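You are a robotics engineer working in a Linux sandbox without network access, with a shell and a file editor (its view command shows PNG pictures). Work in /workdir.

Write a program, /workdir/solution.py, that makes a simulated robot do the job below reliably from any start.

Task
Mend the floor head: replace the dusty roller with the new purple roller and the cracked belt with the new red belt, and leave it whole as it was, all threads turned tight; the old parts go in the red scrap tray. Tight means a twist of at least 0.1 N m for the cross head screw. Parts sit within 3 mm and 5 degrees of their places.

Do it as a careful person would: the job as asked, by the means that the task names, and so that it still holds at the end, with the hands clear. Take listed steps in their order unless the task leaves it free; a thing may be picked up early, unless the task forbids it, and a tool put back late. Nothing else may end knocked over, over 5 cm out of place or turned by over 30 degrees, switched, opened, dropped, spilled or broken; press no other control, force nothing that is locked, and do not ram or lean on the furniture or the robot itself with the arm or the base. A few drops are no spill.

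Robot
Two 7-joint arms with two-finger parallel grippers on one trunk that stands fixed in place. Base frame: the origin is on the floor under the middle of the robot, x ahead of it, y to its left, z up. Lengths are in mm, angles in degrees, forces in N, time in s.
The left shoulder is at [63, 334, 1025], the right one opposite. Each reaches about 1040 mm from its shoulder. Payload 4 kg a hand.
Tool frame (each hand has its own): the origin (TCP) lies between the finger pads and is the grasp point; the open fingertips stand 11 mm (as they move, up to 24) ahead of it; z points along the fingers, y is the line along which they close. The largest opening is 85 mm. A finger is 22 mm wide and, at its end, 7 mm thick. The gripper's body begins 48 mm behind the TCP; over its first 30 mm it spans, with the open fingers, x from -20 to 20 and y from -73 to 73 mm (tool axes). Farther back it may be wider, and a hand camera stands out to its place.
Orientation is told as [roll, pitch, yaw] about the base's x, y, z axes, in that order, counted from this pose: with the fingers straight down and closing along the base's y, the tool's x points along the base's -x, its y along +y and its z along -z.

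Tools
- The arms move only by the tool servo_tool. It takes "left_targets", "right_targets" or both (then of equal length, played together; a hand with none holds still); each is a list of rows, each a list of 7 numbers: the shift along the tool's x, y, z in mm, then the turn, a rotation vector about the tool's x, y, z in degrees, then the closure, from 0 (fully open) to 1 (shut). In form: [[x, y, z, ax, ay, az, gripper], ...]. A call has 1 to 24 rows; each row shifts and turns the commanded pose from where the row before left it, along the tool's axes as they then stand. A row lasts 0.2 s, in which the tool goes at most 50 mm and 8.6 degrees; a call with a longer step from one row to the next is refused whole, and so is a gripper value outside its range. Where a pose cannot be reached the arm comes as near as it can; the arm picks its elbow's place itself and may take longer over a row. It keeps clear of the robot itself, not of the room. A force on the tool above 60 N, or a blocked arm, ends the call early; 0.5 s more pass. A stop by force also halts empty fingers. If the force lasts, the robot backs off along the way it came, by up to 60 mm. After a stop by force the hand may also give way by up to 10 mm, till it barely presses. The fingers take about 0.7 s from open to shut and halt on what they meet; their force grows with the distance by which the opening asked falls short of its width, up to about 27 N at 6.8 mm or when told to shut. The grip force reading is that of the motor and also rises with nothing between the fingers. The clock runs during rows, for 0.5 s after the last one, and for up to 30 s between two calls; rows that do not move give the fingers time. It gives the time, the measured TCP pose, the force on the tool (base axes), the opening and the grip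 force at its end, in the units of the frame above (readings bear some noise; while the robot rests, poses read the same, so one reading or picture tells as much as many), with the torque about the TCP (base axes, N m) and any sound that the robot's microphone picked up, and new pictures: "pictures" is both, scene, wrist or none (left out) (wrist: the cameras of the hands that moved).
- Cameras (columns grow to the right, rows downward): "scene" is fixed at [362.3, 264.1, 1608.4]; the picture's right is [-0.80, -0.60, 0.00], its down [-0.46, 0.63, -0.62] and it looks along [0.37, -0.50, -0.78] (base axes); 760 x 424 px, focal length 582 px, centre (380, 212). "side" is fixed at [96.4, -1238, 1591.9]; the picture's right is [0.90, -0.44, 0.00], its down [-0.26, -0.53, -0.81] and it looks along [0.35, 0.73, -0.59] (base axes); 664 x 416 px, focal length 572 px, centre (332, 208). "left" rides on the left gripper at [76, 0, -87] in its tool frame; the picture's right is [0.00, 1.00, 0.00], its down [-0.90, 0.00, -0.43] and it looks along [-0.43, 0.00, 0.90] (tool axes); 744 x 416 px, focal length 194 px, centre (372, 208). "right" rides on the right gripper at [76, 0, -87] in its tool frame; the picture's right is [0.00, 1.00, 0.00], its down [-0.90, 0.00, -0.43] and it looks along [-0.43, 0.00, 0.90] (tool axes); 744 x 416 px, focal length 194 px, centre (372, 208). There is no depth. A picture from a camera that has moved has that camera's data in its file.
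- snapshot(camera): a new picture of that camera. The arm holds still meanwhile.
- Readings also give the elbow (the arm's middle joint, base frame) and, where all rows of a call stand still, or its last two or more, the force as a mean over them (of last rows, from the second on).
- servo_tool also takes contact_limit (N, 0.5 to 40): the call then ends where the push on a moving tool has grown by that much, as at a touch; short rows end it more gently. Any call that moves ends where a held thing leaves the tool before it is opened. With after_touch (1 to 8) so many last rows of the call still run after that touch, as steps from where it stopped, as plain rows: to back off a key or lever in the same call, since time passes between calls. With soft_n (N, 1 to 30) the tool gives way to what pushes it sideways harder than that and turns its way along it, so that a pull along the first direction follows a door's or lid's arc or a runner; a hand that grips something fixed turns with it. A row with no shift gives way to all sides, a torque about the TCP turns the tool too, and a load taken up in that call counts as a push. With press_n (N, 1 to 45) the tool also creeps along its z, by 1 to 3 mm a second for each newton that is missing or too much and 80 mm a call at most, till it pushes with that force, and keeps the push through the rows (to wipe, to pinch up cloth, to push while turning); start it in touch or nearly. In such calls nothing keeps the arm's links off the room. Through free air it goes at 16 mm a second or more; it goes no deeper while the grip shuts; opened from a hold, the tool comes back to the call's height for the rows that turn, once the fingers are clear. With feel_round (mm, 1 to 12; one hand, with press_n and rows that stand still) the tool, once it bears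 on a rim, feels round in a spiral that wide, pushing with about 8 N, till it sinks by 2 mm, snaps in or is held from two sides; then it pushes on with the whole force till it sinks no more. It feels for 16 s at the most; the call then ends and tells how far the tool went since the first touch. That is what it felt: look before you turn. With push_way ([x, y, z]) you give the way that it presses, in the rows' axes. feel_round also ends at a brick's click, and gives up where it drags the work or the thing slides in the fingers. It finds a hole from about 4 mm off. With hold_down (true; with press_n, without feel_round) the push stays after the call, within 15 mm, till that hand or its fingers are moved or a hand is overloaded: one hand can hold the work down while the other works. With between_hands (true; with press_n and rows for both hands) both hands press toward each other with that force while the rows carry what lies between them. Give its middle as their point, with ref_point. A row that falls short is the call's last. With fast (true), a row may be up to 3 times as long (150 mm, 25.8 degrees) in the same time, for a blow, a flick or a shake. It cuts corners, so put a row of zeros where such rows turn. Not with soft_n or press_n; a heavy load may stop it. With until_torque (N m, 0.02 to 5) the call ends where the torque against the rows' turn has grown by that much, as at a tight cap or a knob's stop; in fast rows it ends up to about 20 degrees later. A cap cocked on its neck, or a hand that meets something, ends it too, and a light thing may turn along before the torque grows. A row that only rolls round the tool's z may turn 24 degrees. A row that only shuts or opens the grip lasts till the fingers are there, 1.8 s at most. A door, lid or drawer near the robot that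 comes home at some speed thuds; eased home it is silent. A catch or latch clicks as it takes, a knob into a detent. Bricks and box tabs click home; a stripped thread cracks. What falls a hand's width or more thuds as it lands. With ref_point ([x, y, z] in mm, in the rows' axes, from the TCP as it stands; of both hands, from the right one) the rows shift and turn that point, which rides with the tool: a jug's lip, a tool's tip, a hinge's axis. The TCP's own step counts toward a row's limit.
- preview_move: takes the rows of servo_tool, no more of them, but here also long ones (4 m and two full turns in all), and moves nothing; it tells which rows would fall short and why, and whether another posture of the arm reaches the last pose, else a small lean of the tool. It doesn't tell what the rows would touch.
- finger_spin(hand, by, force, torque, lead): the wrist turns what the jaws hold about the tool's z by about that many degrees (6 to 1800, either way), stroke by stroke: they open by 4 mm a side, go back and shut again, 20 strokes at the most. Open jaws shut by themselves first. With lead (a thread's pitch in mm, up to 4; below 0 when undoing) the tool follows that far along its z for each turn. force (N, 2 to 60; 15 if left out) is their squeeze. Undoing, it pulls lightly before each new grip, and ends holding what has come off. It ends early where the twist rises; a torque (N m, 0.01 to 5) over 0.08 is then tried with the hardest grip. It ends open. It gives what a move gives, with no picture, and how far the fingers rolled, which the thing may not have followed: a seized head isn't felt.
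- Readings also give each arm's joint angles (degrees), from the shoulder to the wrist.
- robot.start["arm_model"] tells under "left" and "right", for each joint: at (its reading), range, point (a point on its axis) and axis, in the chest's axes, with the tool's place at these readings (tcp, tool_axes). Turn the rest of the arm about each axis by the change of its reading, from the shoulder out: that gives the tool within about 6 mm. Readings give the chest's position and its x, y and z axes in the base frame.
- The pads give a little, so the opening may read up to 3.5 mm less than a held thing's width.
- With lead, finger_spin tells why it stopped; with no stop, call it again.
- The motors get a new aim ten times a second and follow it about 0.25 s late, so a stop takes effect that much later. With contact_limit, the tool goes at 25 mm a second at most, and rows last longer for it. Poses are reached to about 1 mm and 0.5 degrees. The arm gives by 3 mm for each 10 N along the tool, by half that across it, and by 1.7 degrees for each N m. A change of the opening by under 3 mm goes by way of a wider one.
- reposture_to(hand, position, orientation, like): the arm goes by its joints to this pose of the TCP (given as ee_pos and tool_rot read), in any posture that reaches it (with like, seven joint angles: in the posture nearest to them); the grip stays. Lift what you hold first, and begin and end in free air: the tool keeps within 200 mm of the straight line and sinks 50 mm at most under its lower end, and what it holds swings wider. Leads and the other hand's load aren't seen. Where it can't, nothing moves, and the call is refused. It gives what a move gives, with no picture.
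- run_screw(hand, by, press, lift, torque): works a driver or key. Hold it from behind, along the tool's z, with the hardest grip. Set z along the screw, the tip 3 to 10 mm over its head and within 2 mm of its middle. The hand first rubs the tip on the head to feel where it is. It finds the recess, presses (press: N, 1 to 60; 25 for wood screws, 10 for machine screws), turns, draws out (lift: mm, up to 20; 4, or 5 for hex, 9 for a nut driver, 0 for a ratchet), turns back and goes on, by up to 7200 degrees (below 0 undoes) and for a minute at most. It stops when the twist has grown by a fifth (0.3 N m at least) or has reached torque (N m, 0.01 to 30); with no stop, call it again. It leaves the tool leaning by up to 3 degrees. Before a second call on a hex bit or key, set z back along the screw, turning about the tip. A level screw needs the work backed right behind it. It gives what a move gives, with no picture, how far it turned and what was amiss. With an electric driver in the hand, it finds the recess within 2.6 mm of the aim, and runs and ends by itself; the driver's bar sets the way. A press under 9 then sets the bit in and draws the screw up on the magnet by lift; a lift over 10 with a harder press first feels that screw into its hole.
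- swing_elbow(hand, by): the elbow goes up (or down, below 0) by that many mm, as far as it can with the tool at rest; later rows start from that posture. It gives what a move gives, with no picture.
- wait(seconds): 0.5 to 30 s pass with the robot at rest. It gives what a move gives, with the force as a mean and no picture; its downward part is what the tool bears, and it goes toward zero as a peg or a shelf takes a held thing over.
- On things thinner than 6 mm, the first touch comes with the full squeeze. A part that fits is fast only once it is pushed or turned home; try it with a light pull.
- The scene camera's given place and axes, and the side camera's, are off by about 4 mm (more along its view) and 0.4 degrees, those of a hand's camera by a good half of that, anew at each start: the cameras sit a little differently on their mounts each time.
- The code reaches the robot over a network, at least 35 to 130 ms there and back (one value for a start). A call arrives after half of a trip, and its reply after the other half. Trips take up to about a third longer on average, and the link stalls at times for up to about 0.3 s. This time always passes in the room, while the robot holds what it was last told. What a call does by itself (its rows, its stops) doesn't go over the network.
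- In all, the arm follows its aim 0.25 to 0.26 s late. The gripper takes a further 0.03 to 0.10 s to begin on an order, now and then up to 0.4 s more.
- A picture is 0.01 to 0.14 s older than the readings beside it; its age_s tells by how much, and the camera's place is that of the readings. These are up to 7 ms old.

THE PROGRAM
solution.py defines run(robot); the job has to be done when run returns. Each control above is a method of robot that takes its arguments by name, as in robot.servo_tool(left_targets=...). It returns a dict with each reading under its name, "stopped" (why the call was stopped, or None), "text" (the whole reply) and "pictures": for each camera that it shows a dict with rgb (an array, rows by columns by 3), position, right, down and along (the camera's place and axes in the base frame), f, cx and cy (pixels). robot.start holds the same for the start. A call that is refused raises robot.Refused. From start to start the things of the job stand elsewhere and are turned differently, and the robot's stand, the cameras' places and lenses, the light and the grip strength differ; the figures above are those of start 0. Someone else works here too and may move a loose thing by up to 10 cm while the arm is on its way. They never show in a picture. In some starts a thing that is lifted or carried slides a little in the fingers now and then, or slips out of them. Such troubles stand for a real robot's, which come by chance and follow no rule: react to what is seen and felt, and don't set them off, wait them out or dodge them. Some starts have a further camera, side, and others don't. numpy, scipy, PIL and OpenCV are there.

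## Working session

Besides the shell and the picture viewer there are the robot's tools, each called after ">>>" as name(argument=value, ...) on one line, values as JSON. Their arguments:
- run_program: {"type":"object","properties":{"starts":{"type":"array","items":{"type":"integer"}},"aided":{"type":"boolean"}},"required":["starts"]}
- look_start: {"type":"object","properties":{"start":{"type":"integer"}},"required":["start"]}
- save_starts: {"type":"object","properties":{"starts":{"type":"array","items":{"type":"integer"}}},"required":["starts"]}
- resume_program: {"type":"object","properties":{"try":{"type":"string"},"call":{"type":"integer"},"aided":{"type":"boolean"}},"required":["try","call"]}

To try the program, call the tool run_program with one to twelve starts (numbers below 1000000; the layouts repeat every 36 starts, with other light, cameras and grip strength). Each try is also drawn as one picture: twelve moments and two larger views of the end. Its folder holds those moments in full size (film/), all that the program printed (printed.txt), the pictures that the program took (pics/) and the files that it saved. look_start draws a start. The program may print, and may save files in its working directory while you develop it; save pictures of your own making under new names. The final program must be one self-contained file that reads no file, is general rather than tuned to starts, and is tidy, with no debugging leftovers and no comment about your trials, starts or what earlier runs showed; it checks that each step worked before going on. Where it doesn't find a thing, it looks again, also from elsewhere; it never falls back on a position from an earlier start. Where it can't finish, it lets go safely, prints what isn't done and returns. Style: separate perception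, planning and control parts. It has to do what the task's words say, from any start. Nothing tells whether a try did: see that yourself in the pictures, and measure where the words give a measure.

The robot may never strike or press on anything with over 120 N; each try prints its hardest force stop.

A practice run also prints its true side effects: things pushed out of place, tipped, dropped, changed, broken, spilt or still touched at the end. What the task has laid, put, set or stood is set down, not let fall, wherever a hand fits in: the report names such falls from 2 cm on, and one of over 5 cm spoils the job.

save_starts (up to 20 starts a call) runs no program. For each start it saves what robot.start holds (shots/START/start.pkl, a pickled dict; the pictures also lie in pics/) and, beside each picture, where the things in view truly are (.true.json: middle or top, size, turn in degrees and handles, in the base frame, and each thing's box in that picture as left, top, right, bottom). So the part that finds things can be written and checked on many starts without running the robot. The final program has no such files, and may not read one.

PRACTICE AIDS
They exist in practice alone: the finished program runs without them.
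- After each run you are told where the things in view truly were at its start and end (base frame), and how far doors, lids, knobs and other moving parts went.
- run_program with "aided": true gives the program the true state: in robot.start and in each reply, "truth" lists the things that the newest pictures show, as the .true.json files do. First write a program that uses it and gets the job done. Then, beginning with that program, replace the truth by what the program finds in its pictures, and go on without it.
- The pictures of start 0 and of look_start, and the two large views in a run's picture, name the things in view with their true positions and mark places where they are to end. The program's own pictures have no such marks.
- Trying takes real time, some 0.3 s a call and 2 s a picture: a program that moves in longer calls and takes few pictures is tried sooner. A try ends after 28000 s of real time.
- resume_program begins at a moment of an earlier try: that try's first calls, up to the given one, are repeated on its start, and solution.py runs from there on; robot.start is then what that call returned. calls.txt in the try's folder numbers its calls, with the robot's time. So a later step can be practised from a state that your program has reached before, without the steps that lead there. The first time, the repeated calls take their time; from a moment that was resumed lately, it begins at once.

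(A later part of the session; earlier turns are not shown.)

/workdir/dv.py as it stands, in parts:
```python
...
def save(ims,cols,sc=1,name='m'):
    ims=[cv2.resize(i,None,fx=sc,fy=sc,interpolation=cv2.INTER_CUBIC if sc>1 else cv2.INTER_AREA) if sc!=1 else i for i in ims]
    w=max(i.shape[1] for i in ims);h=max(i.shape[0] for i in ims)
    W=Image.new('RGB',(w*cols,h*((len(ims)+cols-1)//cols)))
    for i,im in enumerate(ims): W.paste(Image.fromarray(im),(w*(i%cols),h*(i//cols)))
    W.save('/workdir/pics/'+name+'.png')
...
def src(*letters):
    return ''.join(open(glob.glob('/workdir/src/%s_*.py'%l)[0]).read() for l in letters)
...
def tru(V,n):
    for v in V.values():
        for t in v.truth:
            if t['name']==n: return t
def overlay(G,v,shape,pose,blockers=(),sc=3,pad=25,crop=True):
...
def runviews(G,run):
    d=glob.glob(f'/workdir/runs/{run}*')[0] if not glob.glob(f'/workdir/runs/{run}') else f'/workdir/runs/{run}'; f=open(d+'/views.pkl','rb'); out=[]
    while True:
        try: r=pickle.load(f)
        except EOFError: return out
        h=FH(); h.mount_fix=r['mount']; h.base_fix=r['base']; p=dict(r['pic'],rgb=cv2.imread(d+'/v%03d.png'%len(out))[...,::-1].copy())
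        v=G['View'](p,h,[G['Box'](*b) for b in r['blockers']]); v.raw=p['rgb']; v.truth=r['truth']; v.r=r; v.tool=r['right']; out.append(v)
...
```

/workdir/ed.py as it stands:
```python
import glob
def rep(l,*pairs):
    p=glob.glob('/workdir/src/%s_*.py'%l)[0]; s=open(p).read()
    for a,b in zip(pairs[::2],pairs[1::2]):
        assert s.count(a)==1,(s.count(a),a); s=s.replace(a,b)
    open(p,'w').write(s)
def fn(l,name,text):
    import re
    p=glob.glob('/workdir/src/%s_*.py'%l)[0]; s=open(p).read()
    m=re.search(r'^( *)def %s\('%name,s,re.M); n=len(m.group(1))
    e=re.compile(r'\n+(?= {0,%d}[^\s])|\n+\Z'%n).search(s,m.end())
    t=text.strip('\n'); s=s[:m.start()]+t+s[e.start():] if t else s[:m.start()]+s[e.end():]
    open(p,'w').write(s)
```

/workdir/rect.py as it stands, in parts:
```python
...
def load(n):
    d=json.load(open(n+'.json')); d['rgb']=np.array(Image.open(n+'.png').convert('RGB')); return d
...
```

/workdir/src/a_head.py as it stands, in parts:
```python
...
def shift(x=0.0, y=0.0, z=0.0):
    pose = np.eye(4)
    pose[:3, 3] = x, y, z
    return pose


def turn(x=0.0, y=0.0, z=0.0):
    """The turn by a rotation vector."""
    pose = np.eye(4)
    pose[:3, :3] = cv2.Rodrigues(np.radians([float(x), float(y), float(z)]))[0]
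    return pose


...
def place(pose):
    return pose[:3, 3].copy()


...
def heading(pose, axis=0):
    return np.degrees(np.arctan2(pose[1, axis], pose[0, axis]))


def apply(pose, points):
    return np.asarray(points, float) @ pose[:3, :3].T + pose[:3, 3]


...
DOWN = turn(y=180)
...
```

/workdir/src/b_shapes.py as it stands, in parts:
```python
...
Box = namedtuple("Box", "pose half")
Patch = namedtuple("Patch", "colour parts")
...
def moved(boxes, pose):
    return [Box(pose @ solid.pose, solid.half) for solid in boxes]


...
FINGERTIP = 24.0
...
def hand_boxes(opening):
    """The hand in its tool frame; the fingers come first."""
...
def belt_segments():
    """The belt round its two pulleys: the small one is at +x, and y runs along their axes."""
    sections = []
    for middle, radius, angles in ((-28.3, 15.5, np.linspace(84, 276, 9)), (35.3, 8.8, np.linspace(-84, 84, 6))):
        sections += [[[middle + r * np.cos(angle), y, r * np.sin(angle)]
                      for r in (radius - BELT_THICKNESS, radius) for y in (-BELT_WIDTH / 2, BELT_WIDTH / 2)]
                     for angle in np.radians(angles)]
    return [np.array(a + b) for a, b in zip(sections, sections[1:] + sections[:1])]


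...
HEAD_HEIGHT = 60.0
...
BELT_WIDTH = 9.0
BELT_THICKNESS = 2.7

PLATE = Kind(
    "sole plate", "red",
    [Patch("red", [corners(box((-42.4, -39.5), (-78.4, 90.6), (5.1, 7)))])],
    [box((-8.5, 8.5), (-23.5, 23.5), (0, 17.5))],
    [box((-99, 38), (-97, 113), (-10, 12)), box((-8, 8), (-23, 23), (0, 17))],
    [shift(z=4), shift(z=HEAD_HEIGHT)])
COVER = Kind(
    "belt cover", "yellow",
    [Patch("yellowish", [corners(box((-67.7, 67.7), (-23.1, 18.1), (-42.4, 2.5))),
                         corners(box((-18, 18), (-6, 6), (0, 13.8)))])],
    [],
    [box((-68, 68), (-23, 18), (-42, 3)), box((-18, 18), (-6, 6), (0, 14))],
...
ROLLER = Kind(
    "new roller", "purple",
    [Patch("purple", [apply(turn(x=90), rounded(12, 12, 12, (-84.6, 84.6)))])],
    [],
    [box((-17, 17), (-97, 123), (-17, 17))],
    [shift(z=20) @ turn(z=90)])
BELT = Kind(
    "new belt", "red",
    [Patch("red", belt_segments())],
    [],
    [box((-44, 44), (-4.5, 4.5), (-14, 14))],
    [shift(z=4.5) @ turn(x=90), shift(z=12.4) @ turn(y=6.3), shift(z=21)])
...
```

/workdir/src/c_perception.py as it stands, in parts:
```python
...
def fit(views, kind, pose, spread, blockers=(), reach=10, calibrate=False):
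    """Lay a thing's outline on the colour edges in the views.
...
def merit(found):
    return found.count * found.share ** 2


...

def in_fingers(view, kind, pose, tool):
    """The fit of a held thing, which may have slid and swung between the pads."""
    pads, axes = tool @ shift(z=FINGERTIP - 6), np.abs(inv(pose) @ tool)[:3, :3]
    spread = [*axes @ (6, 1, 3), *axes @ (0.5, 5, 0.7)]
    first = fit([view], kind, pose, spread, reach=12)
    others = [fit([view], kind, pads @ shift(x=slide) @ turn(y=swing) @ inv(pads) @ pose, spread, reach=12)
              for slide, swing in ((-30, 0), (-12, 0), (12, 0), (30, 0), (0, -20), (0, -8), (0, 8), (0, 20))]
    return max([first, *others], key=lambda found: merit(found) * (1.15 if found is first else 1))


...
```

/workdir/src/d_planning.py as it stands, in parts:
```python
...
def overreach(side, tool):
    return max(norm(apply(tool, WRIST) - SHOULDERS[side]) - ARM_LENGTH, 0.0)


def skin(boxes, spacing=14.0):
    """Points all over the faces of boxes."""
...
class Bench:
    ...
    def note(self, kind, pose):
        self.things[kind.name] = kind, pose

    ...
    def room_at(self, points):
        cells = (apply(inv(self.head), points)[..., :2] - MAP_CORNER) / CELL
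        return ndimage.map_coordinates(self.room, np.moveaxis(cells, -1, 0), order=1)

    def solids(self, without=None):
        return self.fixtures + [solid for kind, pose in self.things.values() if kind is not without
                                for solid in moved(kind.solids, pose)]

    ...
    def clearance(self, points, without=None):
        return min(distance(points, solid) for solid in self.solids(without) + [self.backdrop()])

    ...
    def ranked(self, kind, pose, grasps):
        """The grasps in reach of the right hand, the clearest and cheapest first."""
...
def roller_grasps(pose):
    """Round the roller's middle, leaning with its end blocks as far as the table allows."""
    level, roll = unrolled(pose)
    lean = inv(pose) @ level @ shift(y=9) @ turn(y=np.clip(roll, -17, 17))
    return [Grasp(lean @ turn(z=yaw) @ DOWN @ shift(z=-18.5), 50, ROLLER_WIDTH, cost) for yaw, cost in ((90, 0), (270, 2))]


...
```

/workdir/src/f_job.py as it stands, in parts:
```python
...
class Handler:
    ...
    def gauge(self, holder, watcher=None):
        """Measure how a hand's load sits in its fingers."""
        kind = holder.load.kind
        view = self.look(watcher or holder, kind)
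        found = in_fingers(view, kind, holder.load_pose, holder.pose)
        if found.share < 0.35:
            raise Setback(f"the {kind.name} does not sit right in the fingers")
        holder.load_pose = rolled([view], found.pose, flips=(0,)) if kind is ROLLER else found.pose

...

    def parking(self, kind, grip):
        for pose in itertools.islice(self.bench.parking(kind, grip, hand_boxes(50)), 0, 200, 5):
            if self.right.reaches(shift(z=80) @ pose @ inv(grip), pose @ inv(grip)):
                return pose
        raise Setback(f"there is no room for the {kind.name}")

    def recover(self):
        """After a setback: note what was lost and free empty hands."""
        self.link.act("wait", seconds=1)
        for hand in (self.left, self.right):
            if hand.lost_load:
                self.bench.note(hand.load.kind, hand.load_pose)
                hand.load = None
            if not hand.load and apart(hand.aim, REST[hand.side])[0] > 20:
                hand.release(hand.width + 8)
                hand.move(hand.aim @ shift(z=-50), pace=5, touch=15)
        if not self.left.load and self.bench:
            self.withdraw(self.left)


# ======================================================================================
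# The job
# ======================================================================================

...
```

```bash
cd /workdir; cat > sm.sh <<'E'
#!/bin/bash
# summary of runs
for d in runs/$1*; do echo "== $d"; grep -E "^(SETB|CRASH|END|REFUSED|seated|roller|belt|put|BELT|STEP)" $d/log.txt | sed -E 's/^STEP ([0-9]+) .* call ([0-9]+) t.*/#\1@\2/; s/  +/ /g; s/\[ /[/g; s/([0-9]\.[0-9]{2})[0-9]+/\1/g' | cut -c1-130 | tr '\n' ' '; echo; done
E
cat > lg.sh <<'E'
#!/bin/bash
# lg.sh run from to : log lines between two call numbers
awk -v a=$2 -v b=$3 '$1+0>0{n=$1+0} n>=a&&n<=b' runs/$1/log.txt | sed -E 's/ M \S+//; s/  +/ /g; s/\[ /[/g' | cut -c1-${4:-150}
E
chmod +x *.sh; ./sm.sh 042
```

```text
== runs/042_start13
#0@0 #1@29 #2@87 #3@95 #4@116 #5@137 #6@157 #7@179 roller [-0.1 0.2 20.3] roller heights [0.3 0.4] #8@209 belt [0.4 9.4 2. ] belt [-0.3 11.4 1.6] belt [-0.1 12.5 -1.2] belt [0.8 13. 0. ] belt [-1. 12.6 0. ] belt [1.6 9.1 2.4] belt [-0.6 12.8 -1.1] belt [0.4 13.3 -1.2] belt [-0.5 12. 1.6] belt [0.2 10.6 2.4] belt [-0.5 12.9 -2.3] SETBACK the new belt does not go onto its pulleys belt [0.1 12. -0.5] belt [-0.6 11.4 1.8] belt [-0.1 12.6 -0.8] belt [1.1 12.6 0.3] belt [-0.7 12.9 0.1] belt [0.8 11.2 2. ] belt [-0.7 12.7 -0.9] belt [1.1 13.1 -0.6] belt [-1.3 12.1 1.6] belt [-0.1 11.3 2.7] belt [-0.1 13.2 -1.7] SETBACK the new belt does not go onto its pulleys belt [-0.2 12.7 -0.8] belt [-0.7 12.4 0.4] belt [-0.8 13.1 -0.6] belt [1.4 12.2 1. ] belt [-1.1 13.1 0.3] belt [1.4 10.5 2.2] belt [-1.6 13.4 -0.9] belt [1.7 13.1 -1. ] belt [-0.8 13.3 0.3] belt [0.8 9.4 2.4] belt [-0.2 13. -1.3] SETBACK the new belt does not go onto its pulleys 
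== runs/042_start20
#0@0 #1@29 #2@87 #3@95 SETBACK there is no room for the sole plate SETBACK there is no room for the sole plate SETBACK there is no room for the sole plate 
== runs/042_start26
#0@0 #1@29 #2@87 #3@95 SETBACK the sole plate slipped out of the fingers #4@133 #5@154 #6@174 #7@196 roller [-1.1 -1.2 28. ] SETBACK the new roller's ends missed their slots roller [0.3 -1. 21.1] roller heights [0.5 0.5] #8@236 belt [0.3 9.3 1.6] belt [-0.4 9.6 2. ] belt [-0.3 12.4 -0.9] belt [0.6 13.1 -0.4] belt [-1.7 13.6 0. ] belt [1.8 14. 0.9] belt [-2.3 14.3 -1.4] belt [1.7 14. -0.7] belt [-1.1 14.3 1.4] belt [-0.1 14.8 1.9] belt [-0. 14.9 -1.4] SETBACK the new belt does not go onto its pulleys belt [-0.2 13.4 0.4] belt [-0.7 14.2 0.8] belt [0.1 14.2 -0.7] belt [0.6 14.5 0. ] belt [-1.8 15.2 0.5] belt [0.9 14.9 1.3] belt [-1.1 14.6 -0.9] belt [1. 14.5 -1.2] belt [-1.3 14.4 1. ] belt [0.8 12.9 2.9] belt [-0.9 14.4 -1.3] SETBACK the new belt does not go onto its pulleys belt [0.6 13.8 -0.4] belt [0.1 14.4 0.7] belt [0.5 14.8 -0.9] belt [1.2 14.5 0.1] belt [-1.5 14.8 -0. ] belt [1.2 14.4 1.5] belt [-0.7 14.3 -0.6] belt [0.9 14.3 -1.2] belt [-1. 14.3 1.2] belt [0.7 12.2 3.3] belt [-0.3 14.9 -0.8] SETBACK the new belt does not go onto its pulleys 
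== runs/042_start9
#0@0 #1@29 #2@87 #3@95 #4@115 #5@135 #6@155 #7@177 roller [0.2 0.5 19.5] roller heights [0.2 0.3] #8@207 belt [-0.3 12.5 -0.5] belt [-0.7 11.4 1.9] belt [-0.5 13.1 -0.7] belt [0.7 13.2 -0.2] belt [-0.9 12.7 0.4] belt [1.6 12.4 1.3] belt [-1. 13.2 -0.7] belt [0.9 13.2 -0.7] belt [-1.4 13.1 1.1] belt [0.2 11.9 3. ] belt [0.1 13.2 -1.9] SETBACK the new belt does not go onto its pulleys belt [0.2 12.8 -0.1] belt [-0.3 12. 2.5] belt [0.3 13.2 -1.2] belt [1.5 11.5 2.6] belt [-1.7 13. -0. ] belt [1.7 12.2 1.7] belt [-1.1 12.9 -0.7] belt [0.4 12.9 -1. ] belt [-0.7 13.1 0.5] belt [0.8 11.2 2.3] belt [-0.8 13.2 -2.2] SETBACK the new belt does not go onto its pulleys belt [0.1 12.7 1.2] belt [-0.1 11.7 2.5] belt [-0.3 13.2 -0.9] belt [1.1 13.4 0.2] belt [-1.7 13.4 0.2] belt [1.2 12. 2.3] belt [-1.1 13.4 -1.2] belt [0.7 13.2 -0.1] belt [-0.9 13.5 0.8] belt [0.5 11.8 2.5] belt [-0.4 13.2 -1.3] SETBACK the new belt does not go onto its pulleys 
```

```bash
cd /workdir && for s in 26 9 13; do grep "GAUGE new belt" runs/042_start$s/log.txt | head -6 | sed -E 's/  +/ /g; s/\[ /[/g' | cut -c15-160; echo; done; python - <<'E'
from dv import *
exec(src(*'abc')); G=globals(); ims=[]
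for r in ('042_start26','042_start9'):
    V=runviews(G,r); L=[v for v in V if v.r['side']=='left' and v.r['grip'] is not None]
    for v in L[:2]:
        P=v.tool@v.r['grip']; F=in_fingers(v,BELT,P,v.tool); ims.append(overlay(G,v,BELT.shape,F.pose,sc=3,pad=45))
save(ims,2)
E
```

```text
 [583.3 -434.4 783.6] [0.2 -0.2 -1. ] d [-0.1 -0.6 -1.7] [0. -0.3 -0.6] 1.00 88 | T [585, -434, 785] -90.0 3
 [674.5 -129.9 807.1] [-0.1 -1.7 0.3] d [0.4 0.6 2.5] [-0.4 -1.8 0.4] 0.84 169 | T [676, -130, 806] -89.0 3
 [673.5 -130.8 759.4] [-0.1 0.5 0.6] d [-0.2 0.2 0.1] [-0.4 0.5 0.3] 0.76 105 | T [675, -131, 758] -89.0 2
 [673.4 -131.5 759.6] [0.1 0.2 0.4] d [-0.4 0.3 0. ] [-0.3 -0.1 0.2] 0.74 106 | T [675, -132, 758] -90.0 1
 [674.1 -132. 761.1] [-0.1 -0.6 0.4] d [-0. 0.2 0.4] [-0.3 -0.9 0.3] 0.75 108 | T [676, -133, 759] -90.0 1
 [673.9 -132.3 759. ] [-0.1 -0.5 0.6] d [0.2 0.6 0.5] [-0.5 -0.5 0.4] 0.77 112 | T [675, -134, 757] -90.0 1

 [842. -362.7 771.9] [43.2 86.2 94.6] d [-0. -0.7 0.4] [1.8 -0.9 -2.9] 0.98 178 | T [843, -364, 771] 23.0 82
 [611.2 -135.6 887.2] [-19.2 -86.5 22.3] d [-3.8 1.7 -5.7] [0.6 6.2 -1.8] 0.99 163 | T [605, -135, 889] 93.0 86
 [676.2 -129.4 801.9] [0.2 6.7 0.6] d [1.1 2.4 -3.8] [0. 6.6 0.4] 0.86 183 | T [677, -131, 801] -90.0 7
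 [674.4 -130.2 762.4] [-0. -0.3 0.3] d [0.2 0.7 1.1] [-0.1 -0.4 0.3] 0.88 141 | T [675, -133, 761] -91.0 1
 [674.2 -131.4 759.2] [0. -0.1 0.5] d [-0.2 -0.1 0.2] [0. -0.2 0.1] 0.84 128 | T [675, -134, 757] -90.0 1
 [674.4 -130.9 760.8] [0.1 -0.3 0.5] d [-0.1 0.6 -0.2] [-0.1 -0. 0.2] 0.86 149 | T [675, -134, 759] -91.0 1

 [755.2 -461.7 778.4] [-8.1 0.8 141.8] d [-0. -1.2 -1.1] [-1.5 1.5 0.2] 1.00 176 | T [754, -462, 778] 52.0 6
 [599.1 -178. 880.5] [42. -44. 82.] d [-7.8 -0.5 0.1] [-0.1 -1.7 0.1] 1.00 26 | T [598, -173, 888] -1.0 54
 [684.7 -179.2 806.2] [0. 1.6 0.6] d [8.9 2.2 0.3] [0.2 1.3 0.6] 0.81 151 | T [684, -180, 806] -90.0 2
 [674.7 -181.5 762.3] [0.2 0.1 0.3] d [0.1 0.6 0.9] [0.1 -0.3 0.1] 0.89 127 | T [674, -183, 761] -91.0 1
 [676.4 -180. 760.7] [0.3 -0.1 0. ] d [-0.3 0.1 0.1] [0.1 -0.3 0.1] 0.90 123 | T [676, -182, 759] -91.0 1
 [676.9 -182.3 760.7] [-0.2 -0.1 0.1] d [0.4 -0.2 0.3] [-0. -0.4 0.2] 0.88 121 | T [676, -184, 759] -91.0 1
```

View /workdir/pics/m.png

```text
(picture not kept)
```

```bash
cd /workdir && cat >> dv.py <<'E'
def bench(G,run,k):
    B=pickle.load(open(f'/workdir/runs/{run}/state{k}.pkl','rb'))['B']; K={k.name:k for k in list(G.values()) if isinstance(k,G['Kind'])}
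    b=G['Bench'](B['head']); vars(b).update(B,things={n:(K[n],p) for n,p in B['things'].items()},fixtures=[G['Box'](*x) for x in B['fixtures']]); return b
def plan(G,b,extra=()):
    im=cv2.resize(np.uint8(np.dstack([np.where(b.room>0,220,90)]*3)),None,fx=3,fy=3,interpolation=cv2.INTER_NEAREST)
    for s,c in [(s,(0,0,255)) for s in b.solids()]+[(s,(255,0,0)) for s in extra]:
        p=(G['apply'](np.linalg.inv(b.head),G['corners'](s))[:,:2]-G['MAP_CORNER'])[:,::-1]; cv2.polylines(im,[cv2.convexHull(np.int32(p))],True,c,1)
    return im
E
python - <<'E'
from dv import *
exec(src(*'abcd')); G=globals()
ims=[]
for r in ('042_start20','034_start10'):
    ims+=[plan(G,bench(G,r,3))[:,300:],runviews(G,r)[2].raw]
save(ims,2)
E
```

```text
(no output)
```

View /workdir/pics/m.png

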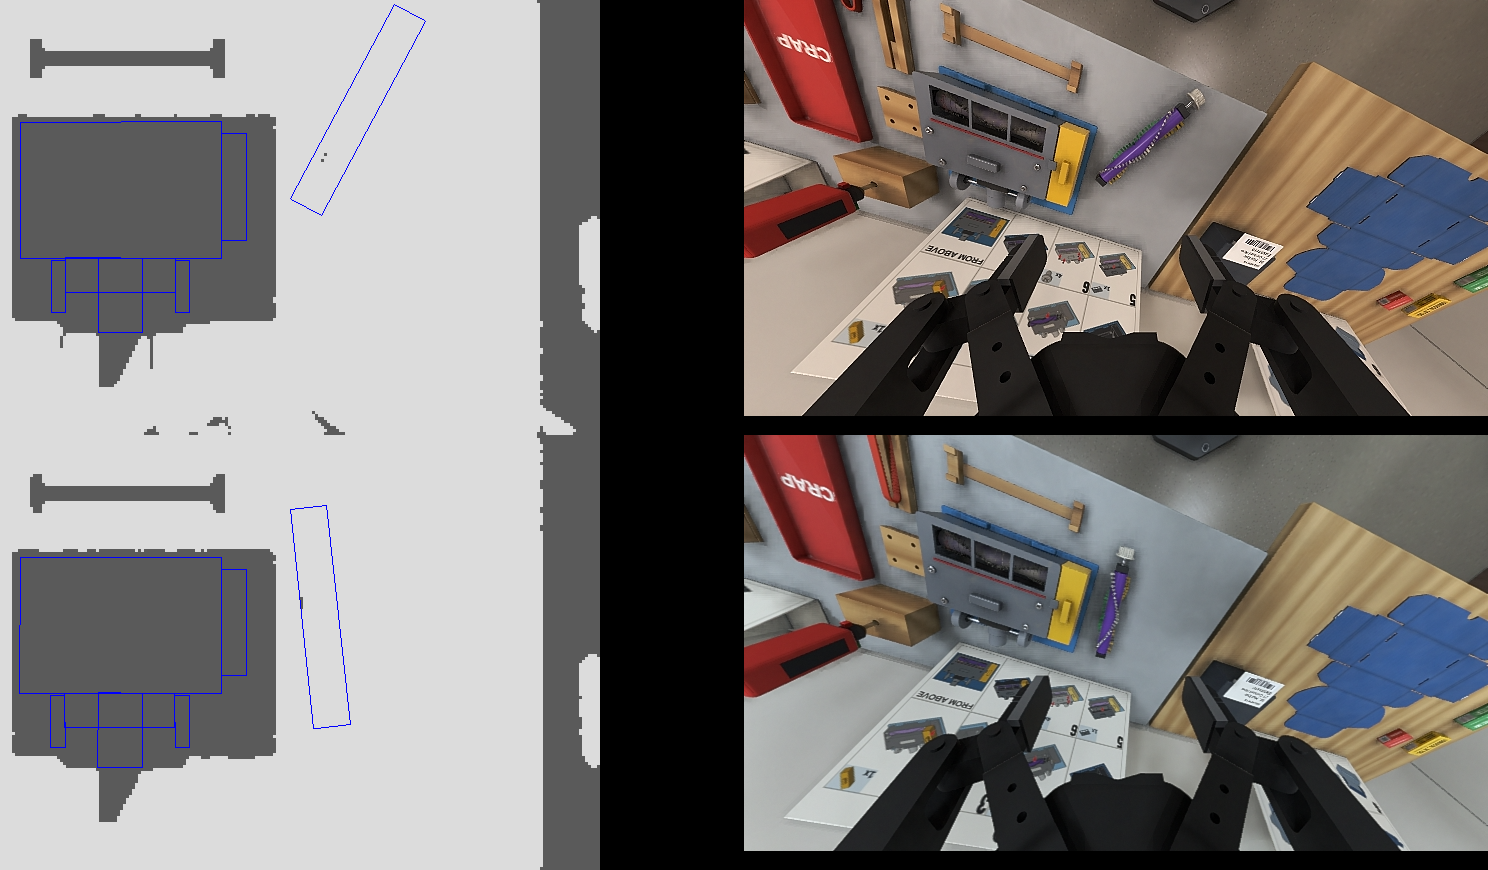

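```bash
cd /workdir && python - <<'E'
from ed import *
fn('d','parking','''
    def parking(self, kind, grip):
        """Poses on the bare table beside the head where the right hand can leave a thing, the best first."""
        def footprint(solid):
            return skin([Box(solid.pose, solid.half * (np.abs(solid.pose[2, :3]) < 0.7))], 10)

        taken = cKDTree(np.concatenate([footprint(solid) for solid in self.solids(kind)])[:, :2])
        x, y = np.mgrid[-170:131:10, 180:421:10].reshape(2, -1)
        spots, places = apply(self.head, np.c_[x, y, np.full(len(x), -HEAD_HEIGHT)]), []
        rest = min(kind.rests, key=lambda rest: (rest @ inv(grip))[2, 2] + rest[2, 3] / 100)
        for yaw in range(-180, 180, 15):
            pose = turn(z=heading(self.head) + yaw) @ rest
            points = spots[:, None] + footprint(moved(kind.solids, pose)[0])
            room = np.minimum(self.room_at(points), 145 - apply(inv(self.head), points)[..., 0]).min(1)
            gap = taken.query(points[..., :2], distance_upper_bound=45)[0].min(1)
            liking = -y / 3 if kind is ROLLER else y / 60 - x / 30
            worth = np.minimum(room, 20) + np.minimum(gap, 45) - abs(yaw) / 15 + liking
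            places += [(worth[i], shift(*spots[i]) @ pose) for i in np.flatnonzero((room > 3) & (gap > 14))]
        places.sort(key=lambda entry: -entry[0])
        hand = apply(inv(grip), skin(hand_boxes(50)))
        return (pose for _, pose in places
                if not overreach("right", pose @ inv(grip)) and self.clearance(apply(pose, hand), kind) > 8)
''')
rep('b','((-28.3, 15.5, np.linspace(84, 276, 9)), (35.3, 8.8,','((-28.3, 15.7, np.linspace(84, 276, 9)), (35.3, 9.0,','BELT_THICKNESS = 2.7','BELT_THICKNESS = 3.1')
rep('c','def in_fingers(view, kind, pose, tool):','def in_fingers(view, kind, pose, tool, pinched):',
'"""The fit of a held thing, which may have slid and swung between the pads."""','"""The fit of a held thing. It may have slid and swung between the pads; a pinched one may also sit askew."""',
'spread = [*axes @ (6, 1, 3), *axes @ (0.5, 5, 0.7)]','spread = (6, pinched, 3, 3 * pinched, 5, 3 * pinched)')
fn('c','in_fingers','''
def in_fingers(view, kind, pose, tool, pinched):
    """The fit of a held thing. It may have slid and swung between the pads; a pinched one may also sit askew."""
    pads = tool @ shift(z=FINGERTIP - 6)
    grip = inv(pads) @ pose
    held = kind._replace(shape=[Patch(colour, [apply(grip, part) for part in parts]) for colour, parts in kind.shape],
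                         screens=moved(kind.screens, grip))
    starts = ((0, 0), (-30, 0), (-12, 0), (12, 0), (30, 0), (0, -20), (0, -8), (0, 8), (0, 20))
    fits = [fit([view], held, pads @ shift(x=slide) @ turn(y=swing), (6, pinched, 3, 3 * pinched, 5, 3 * pinched))
            for slide, swing in starts]
    best = max(fits, key=lambda found: merit(found) * (1.15 if found is fits[0] else 1))
    return best._replace(pose=best.pose @ grip)
''')
rep('f','holder.load_pose, holder.pose)','holder.load_pose, holder.pose, pinched=holder.width < 5)')
E
python - <<'E'
from dv import *
import time
exec(src(*'abcd')); G=globals()
ims=[]
for (x,y,yaw) in ((694,-57,170),(674,-68,6),(717,-46,-3),(604,-30,-28),(552,-248,-90)):
    b=bench(G,'034_start10',3); R=shift(x,y,738)@turn(z=yaw+90)@shift(y=-13); b.note(ROLLER,R); t=time.time()
    for K,g in ((PLATE,plate_grasps),(COVER,cover_grasps)):
        P=next(b.parking(K,inv(g(0)[0].tool)),None)
        if P is not None: b.note(K,P); print(K.name,place(P),round(heading(P)),end=' ')
    g=b.ranked(ROLLER,R,roller_grasps(R))[0]; print(b.clearance(apply(R@g.tool,skin(hand_boxes(50))),ROLLER).round(1),round(time.time()-t,1))
    Q=next(b.parking(ROLLER,inv(g.tool)),None)
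    ims.append(plan(G,b,moved(ROLLER.solids,Q) if Q is not None else [])[:,500:])
save(ims,5,0.7)
for r in ('042_start26','042_start9','042_start13'):
    V=runviews(G,r); L=[v for v in V if v.r['side']=='left' and v.r['grip'] is not None]; off=place(V[-1].r['head'])-[685,-268-50*('13' in r),780]; E=[]
    for v in L[:8]:
        g=inv(shift(10,0,-9.5)@turn(z=180)@DOWN@shift(z=-24)); F=in_fingers(v,BELT,v.tool@g,v.tool,False)
        E.append([*(place(F.pose)-off-tru({0:v},'red belt')['centre']),F.share])
    print(r,off,np.mean(E,0),np.std(E,0))
E
```

```text
sole plate [605.31  41.29 724.64] -90 belt cover [515.3  -78.7  762.64] 90 20.7 4.6
sole plate [615.32  91.29 724.64] 90 21.4 4.2
sole plate [605.31  41.29 724.64] -90 belt cover [515.3  -78.7  762.64] 90 11.9 4.6
belt cover [575.32 111.3  762.64] 0 65.6 4.7
sole plate [595.31  11.29 724.64] 0 belt cover [705.31  -8.72 762.64] -90 13.1 3.7
042_start26 [-0.99 -0.71 -0.53] [-0.24  1.18  1.82  0.76] [0.34 0.3  0.34 0.03]
042_start9 [-0.61  0.85 -0.21] [-0.26 -0.95 -0.2   0.79] [0.14 0.19 0.5  0.01]
042_start13 [ 1.18  0.28 -0.39] [-0.45 -0.38 -0.03  0.85] [0.18 0.29 0.22 0.04]
```

View /workdir/pics/m.png

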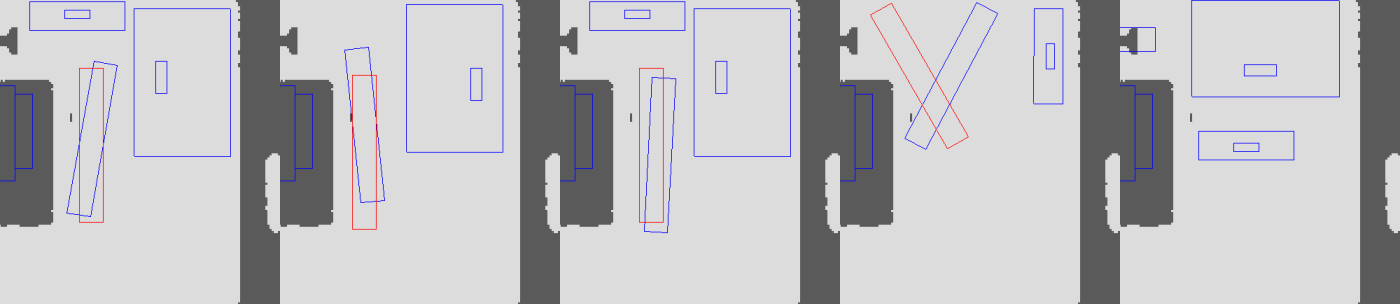

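```bash
cd /workdir && ./lg.sh 042_start9 136 178 110 | grep -v "^[0-9]* r [0-9]* [0-9]" ; python - <<'E'
from dv import *
import re
L=open('runs/042_start9/log.txt').read(); a=L.index('STEP 6'); ids=[int(x) for x in re.findall(r'VIEW (\d+)',L[a:])][:4]; print(ids)
save([cv2.imread('runs/042_start9/v%03d.png'%i)[:300,:,::-1].copy() for i in ids],2)
E
```

```text
139 r 11 c 685.4,-138.1,785.4 25.1,0.3,-179.9 F 0.5,0.1,0.1 w 15.9 
140 r 14 c 685.3,-142.9,791.1 0.4,0.3,180 F 0.3,0.3,-1.1 w 15.9 
141 r 10 c 685.3,-143,770.3 0.1,0.5,180 F 0.3,0.4,0.2 w 15.9 
144 r 10 c 685,-130.2,769.9 0.1,0.5,180 F -0.5,-0.3,0.2 w 8.7 
145 r 15 c 685.3,-130.4,818.8 0.1,0.5,179.9 F -0.2,0.6,-0.4 w 8.7 
148 VIEW 28 right
150 VIEW 29 right
SPOT scrap tray [657.4 -569. 719.2] [-0. -0. -0.] | T -90.0
153 r 19 c 668.5,-538.8,749.1 -0.1,-5.6,179.9 F 0.9,-0.2,0.3 w 8.7 row 14: touch
STEP 6 scrap the dusty roller call 155 t 309.6 real 458
158 l 1 451,298.7,1050.6 -0.1,0,90.2 F 0.3,-0.2,-0.1 w 42.4 
159 l 15 647.1,-106.9,822.6 0.1,34.9,90.4 F 0.6,-0.7,-0.1 w 42.4 
160 l 17 c 649,-141.2,774.1 0.1,34.9,90.4 F -0.5,0.2,0.1 w 42.4 
161 l 2 647.6,-141.6,774.1 0.3,34.9,90.4 F -1.7,0.2,0.4 w 30.8 
162 l 20 c 649.4,-145.5,823.9 -0.1,35.1,90.1 F 0.8,0,-0.1 w 30.8 
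164 r 17 c 645.7,-257.8,802.9 -0.5,-13.8,90.3 F 0.4,-1.4,3.9 w 50.4 
166 l 1 649.8,-145,824.6 0,34.9,90.2 F 0.3,0.6,0.3 w 45.2 
167 l 7 649.4,-106.1,881.2 0.1,34.9,90.2 F -0.2,0.5,-0.8 w 45.2 
168 l 15 449.2,299.9,1048.9 0,0.2,90.1 F -0.5,0,-1.1 w 45.2 
169 r 15 c 645.3,-257.4,850.9 -0.3,-14,90.1 F -0.4,-0.4,-1.1 w 36.7 
171 VIEW 30 right
173 VIEW 31 right
SPOT scrap tray [658. -567.1 719.5] [-0. -0. 0.] | T -90.0
175 r 19 c 658.5,-586.4,762 -0.7,-0.5,0.1 F -0.4,0.5,-0.8 w 36.7 row 15: touch
STEP 7 fit the new roller call 177 t 362.9 real 522
[30, 31, 32, 33]
```

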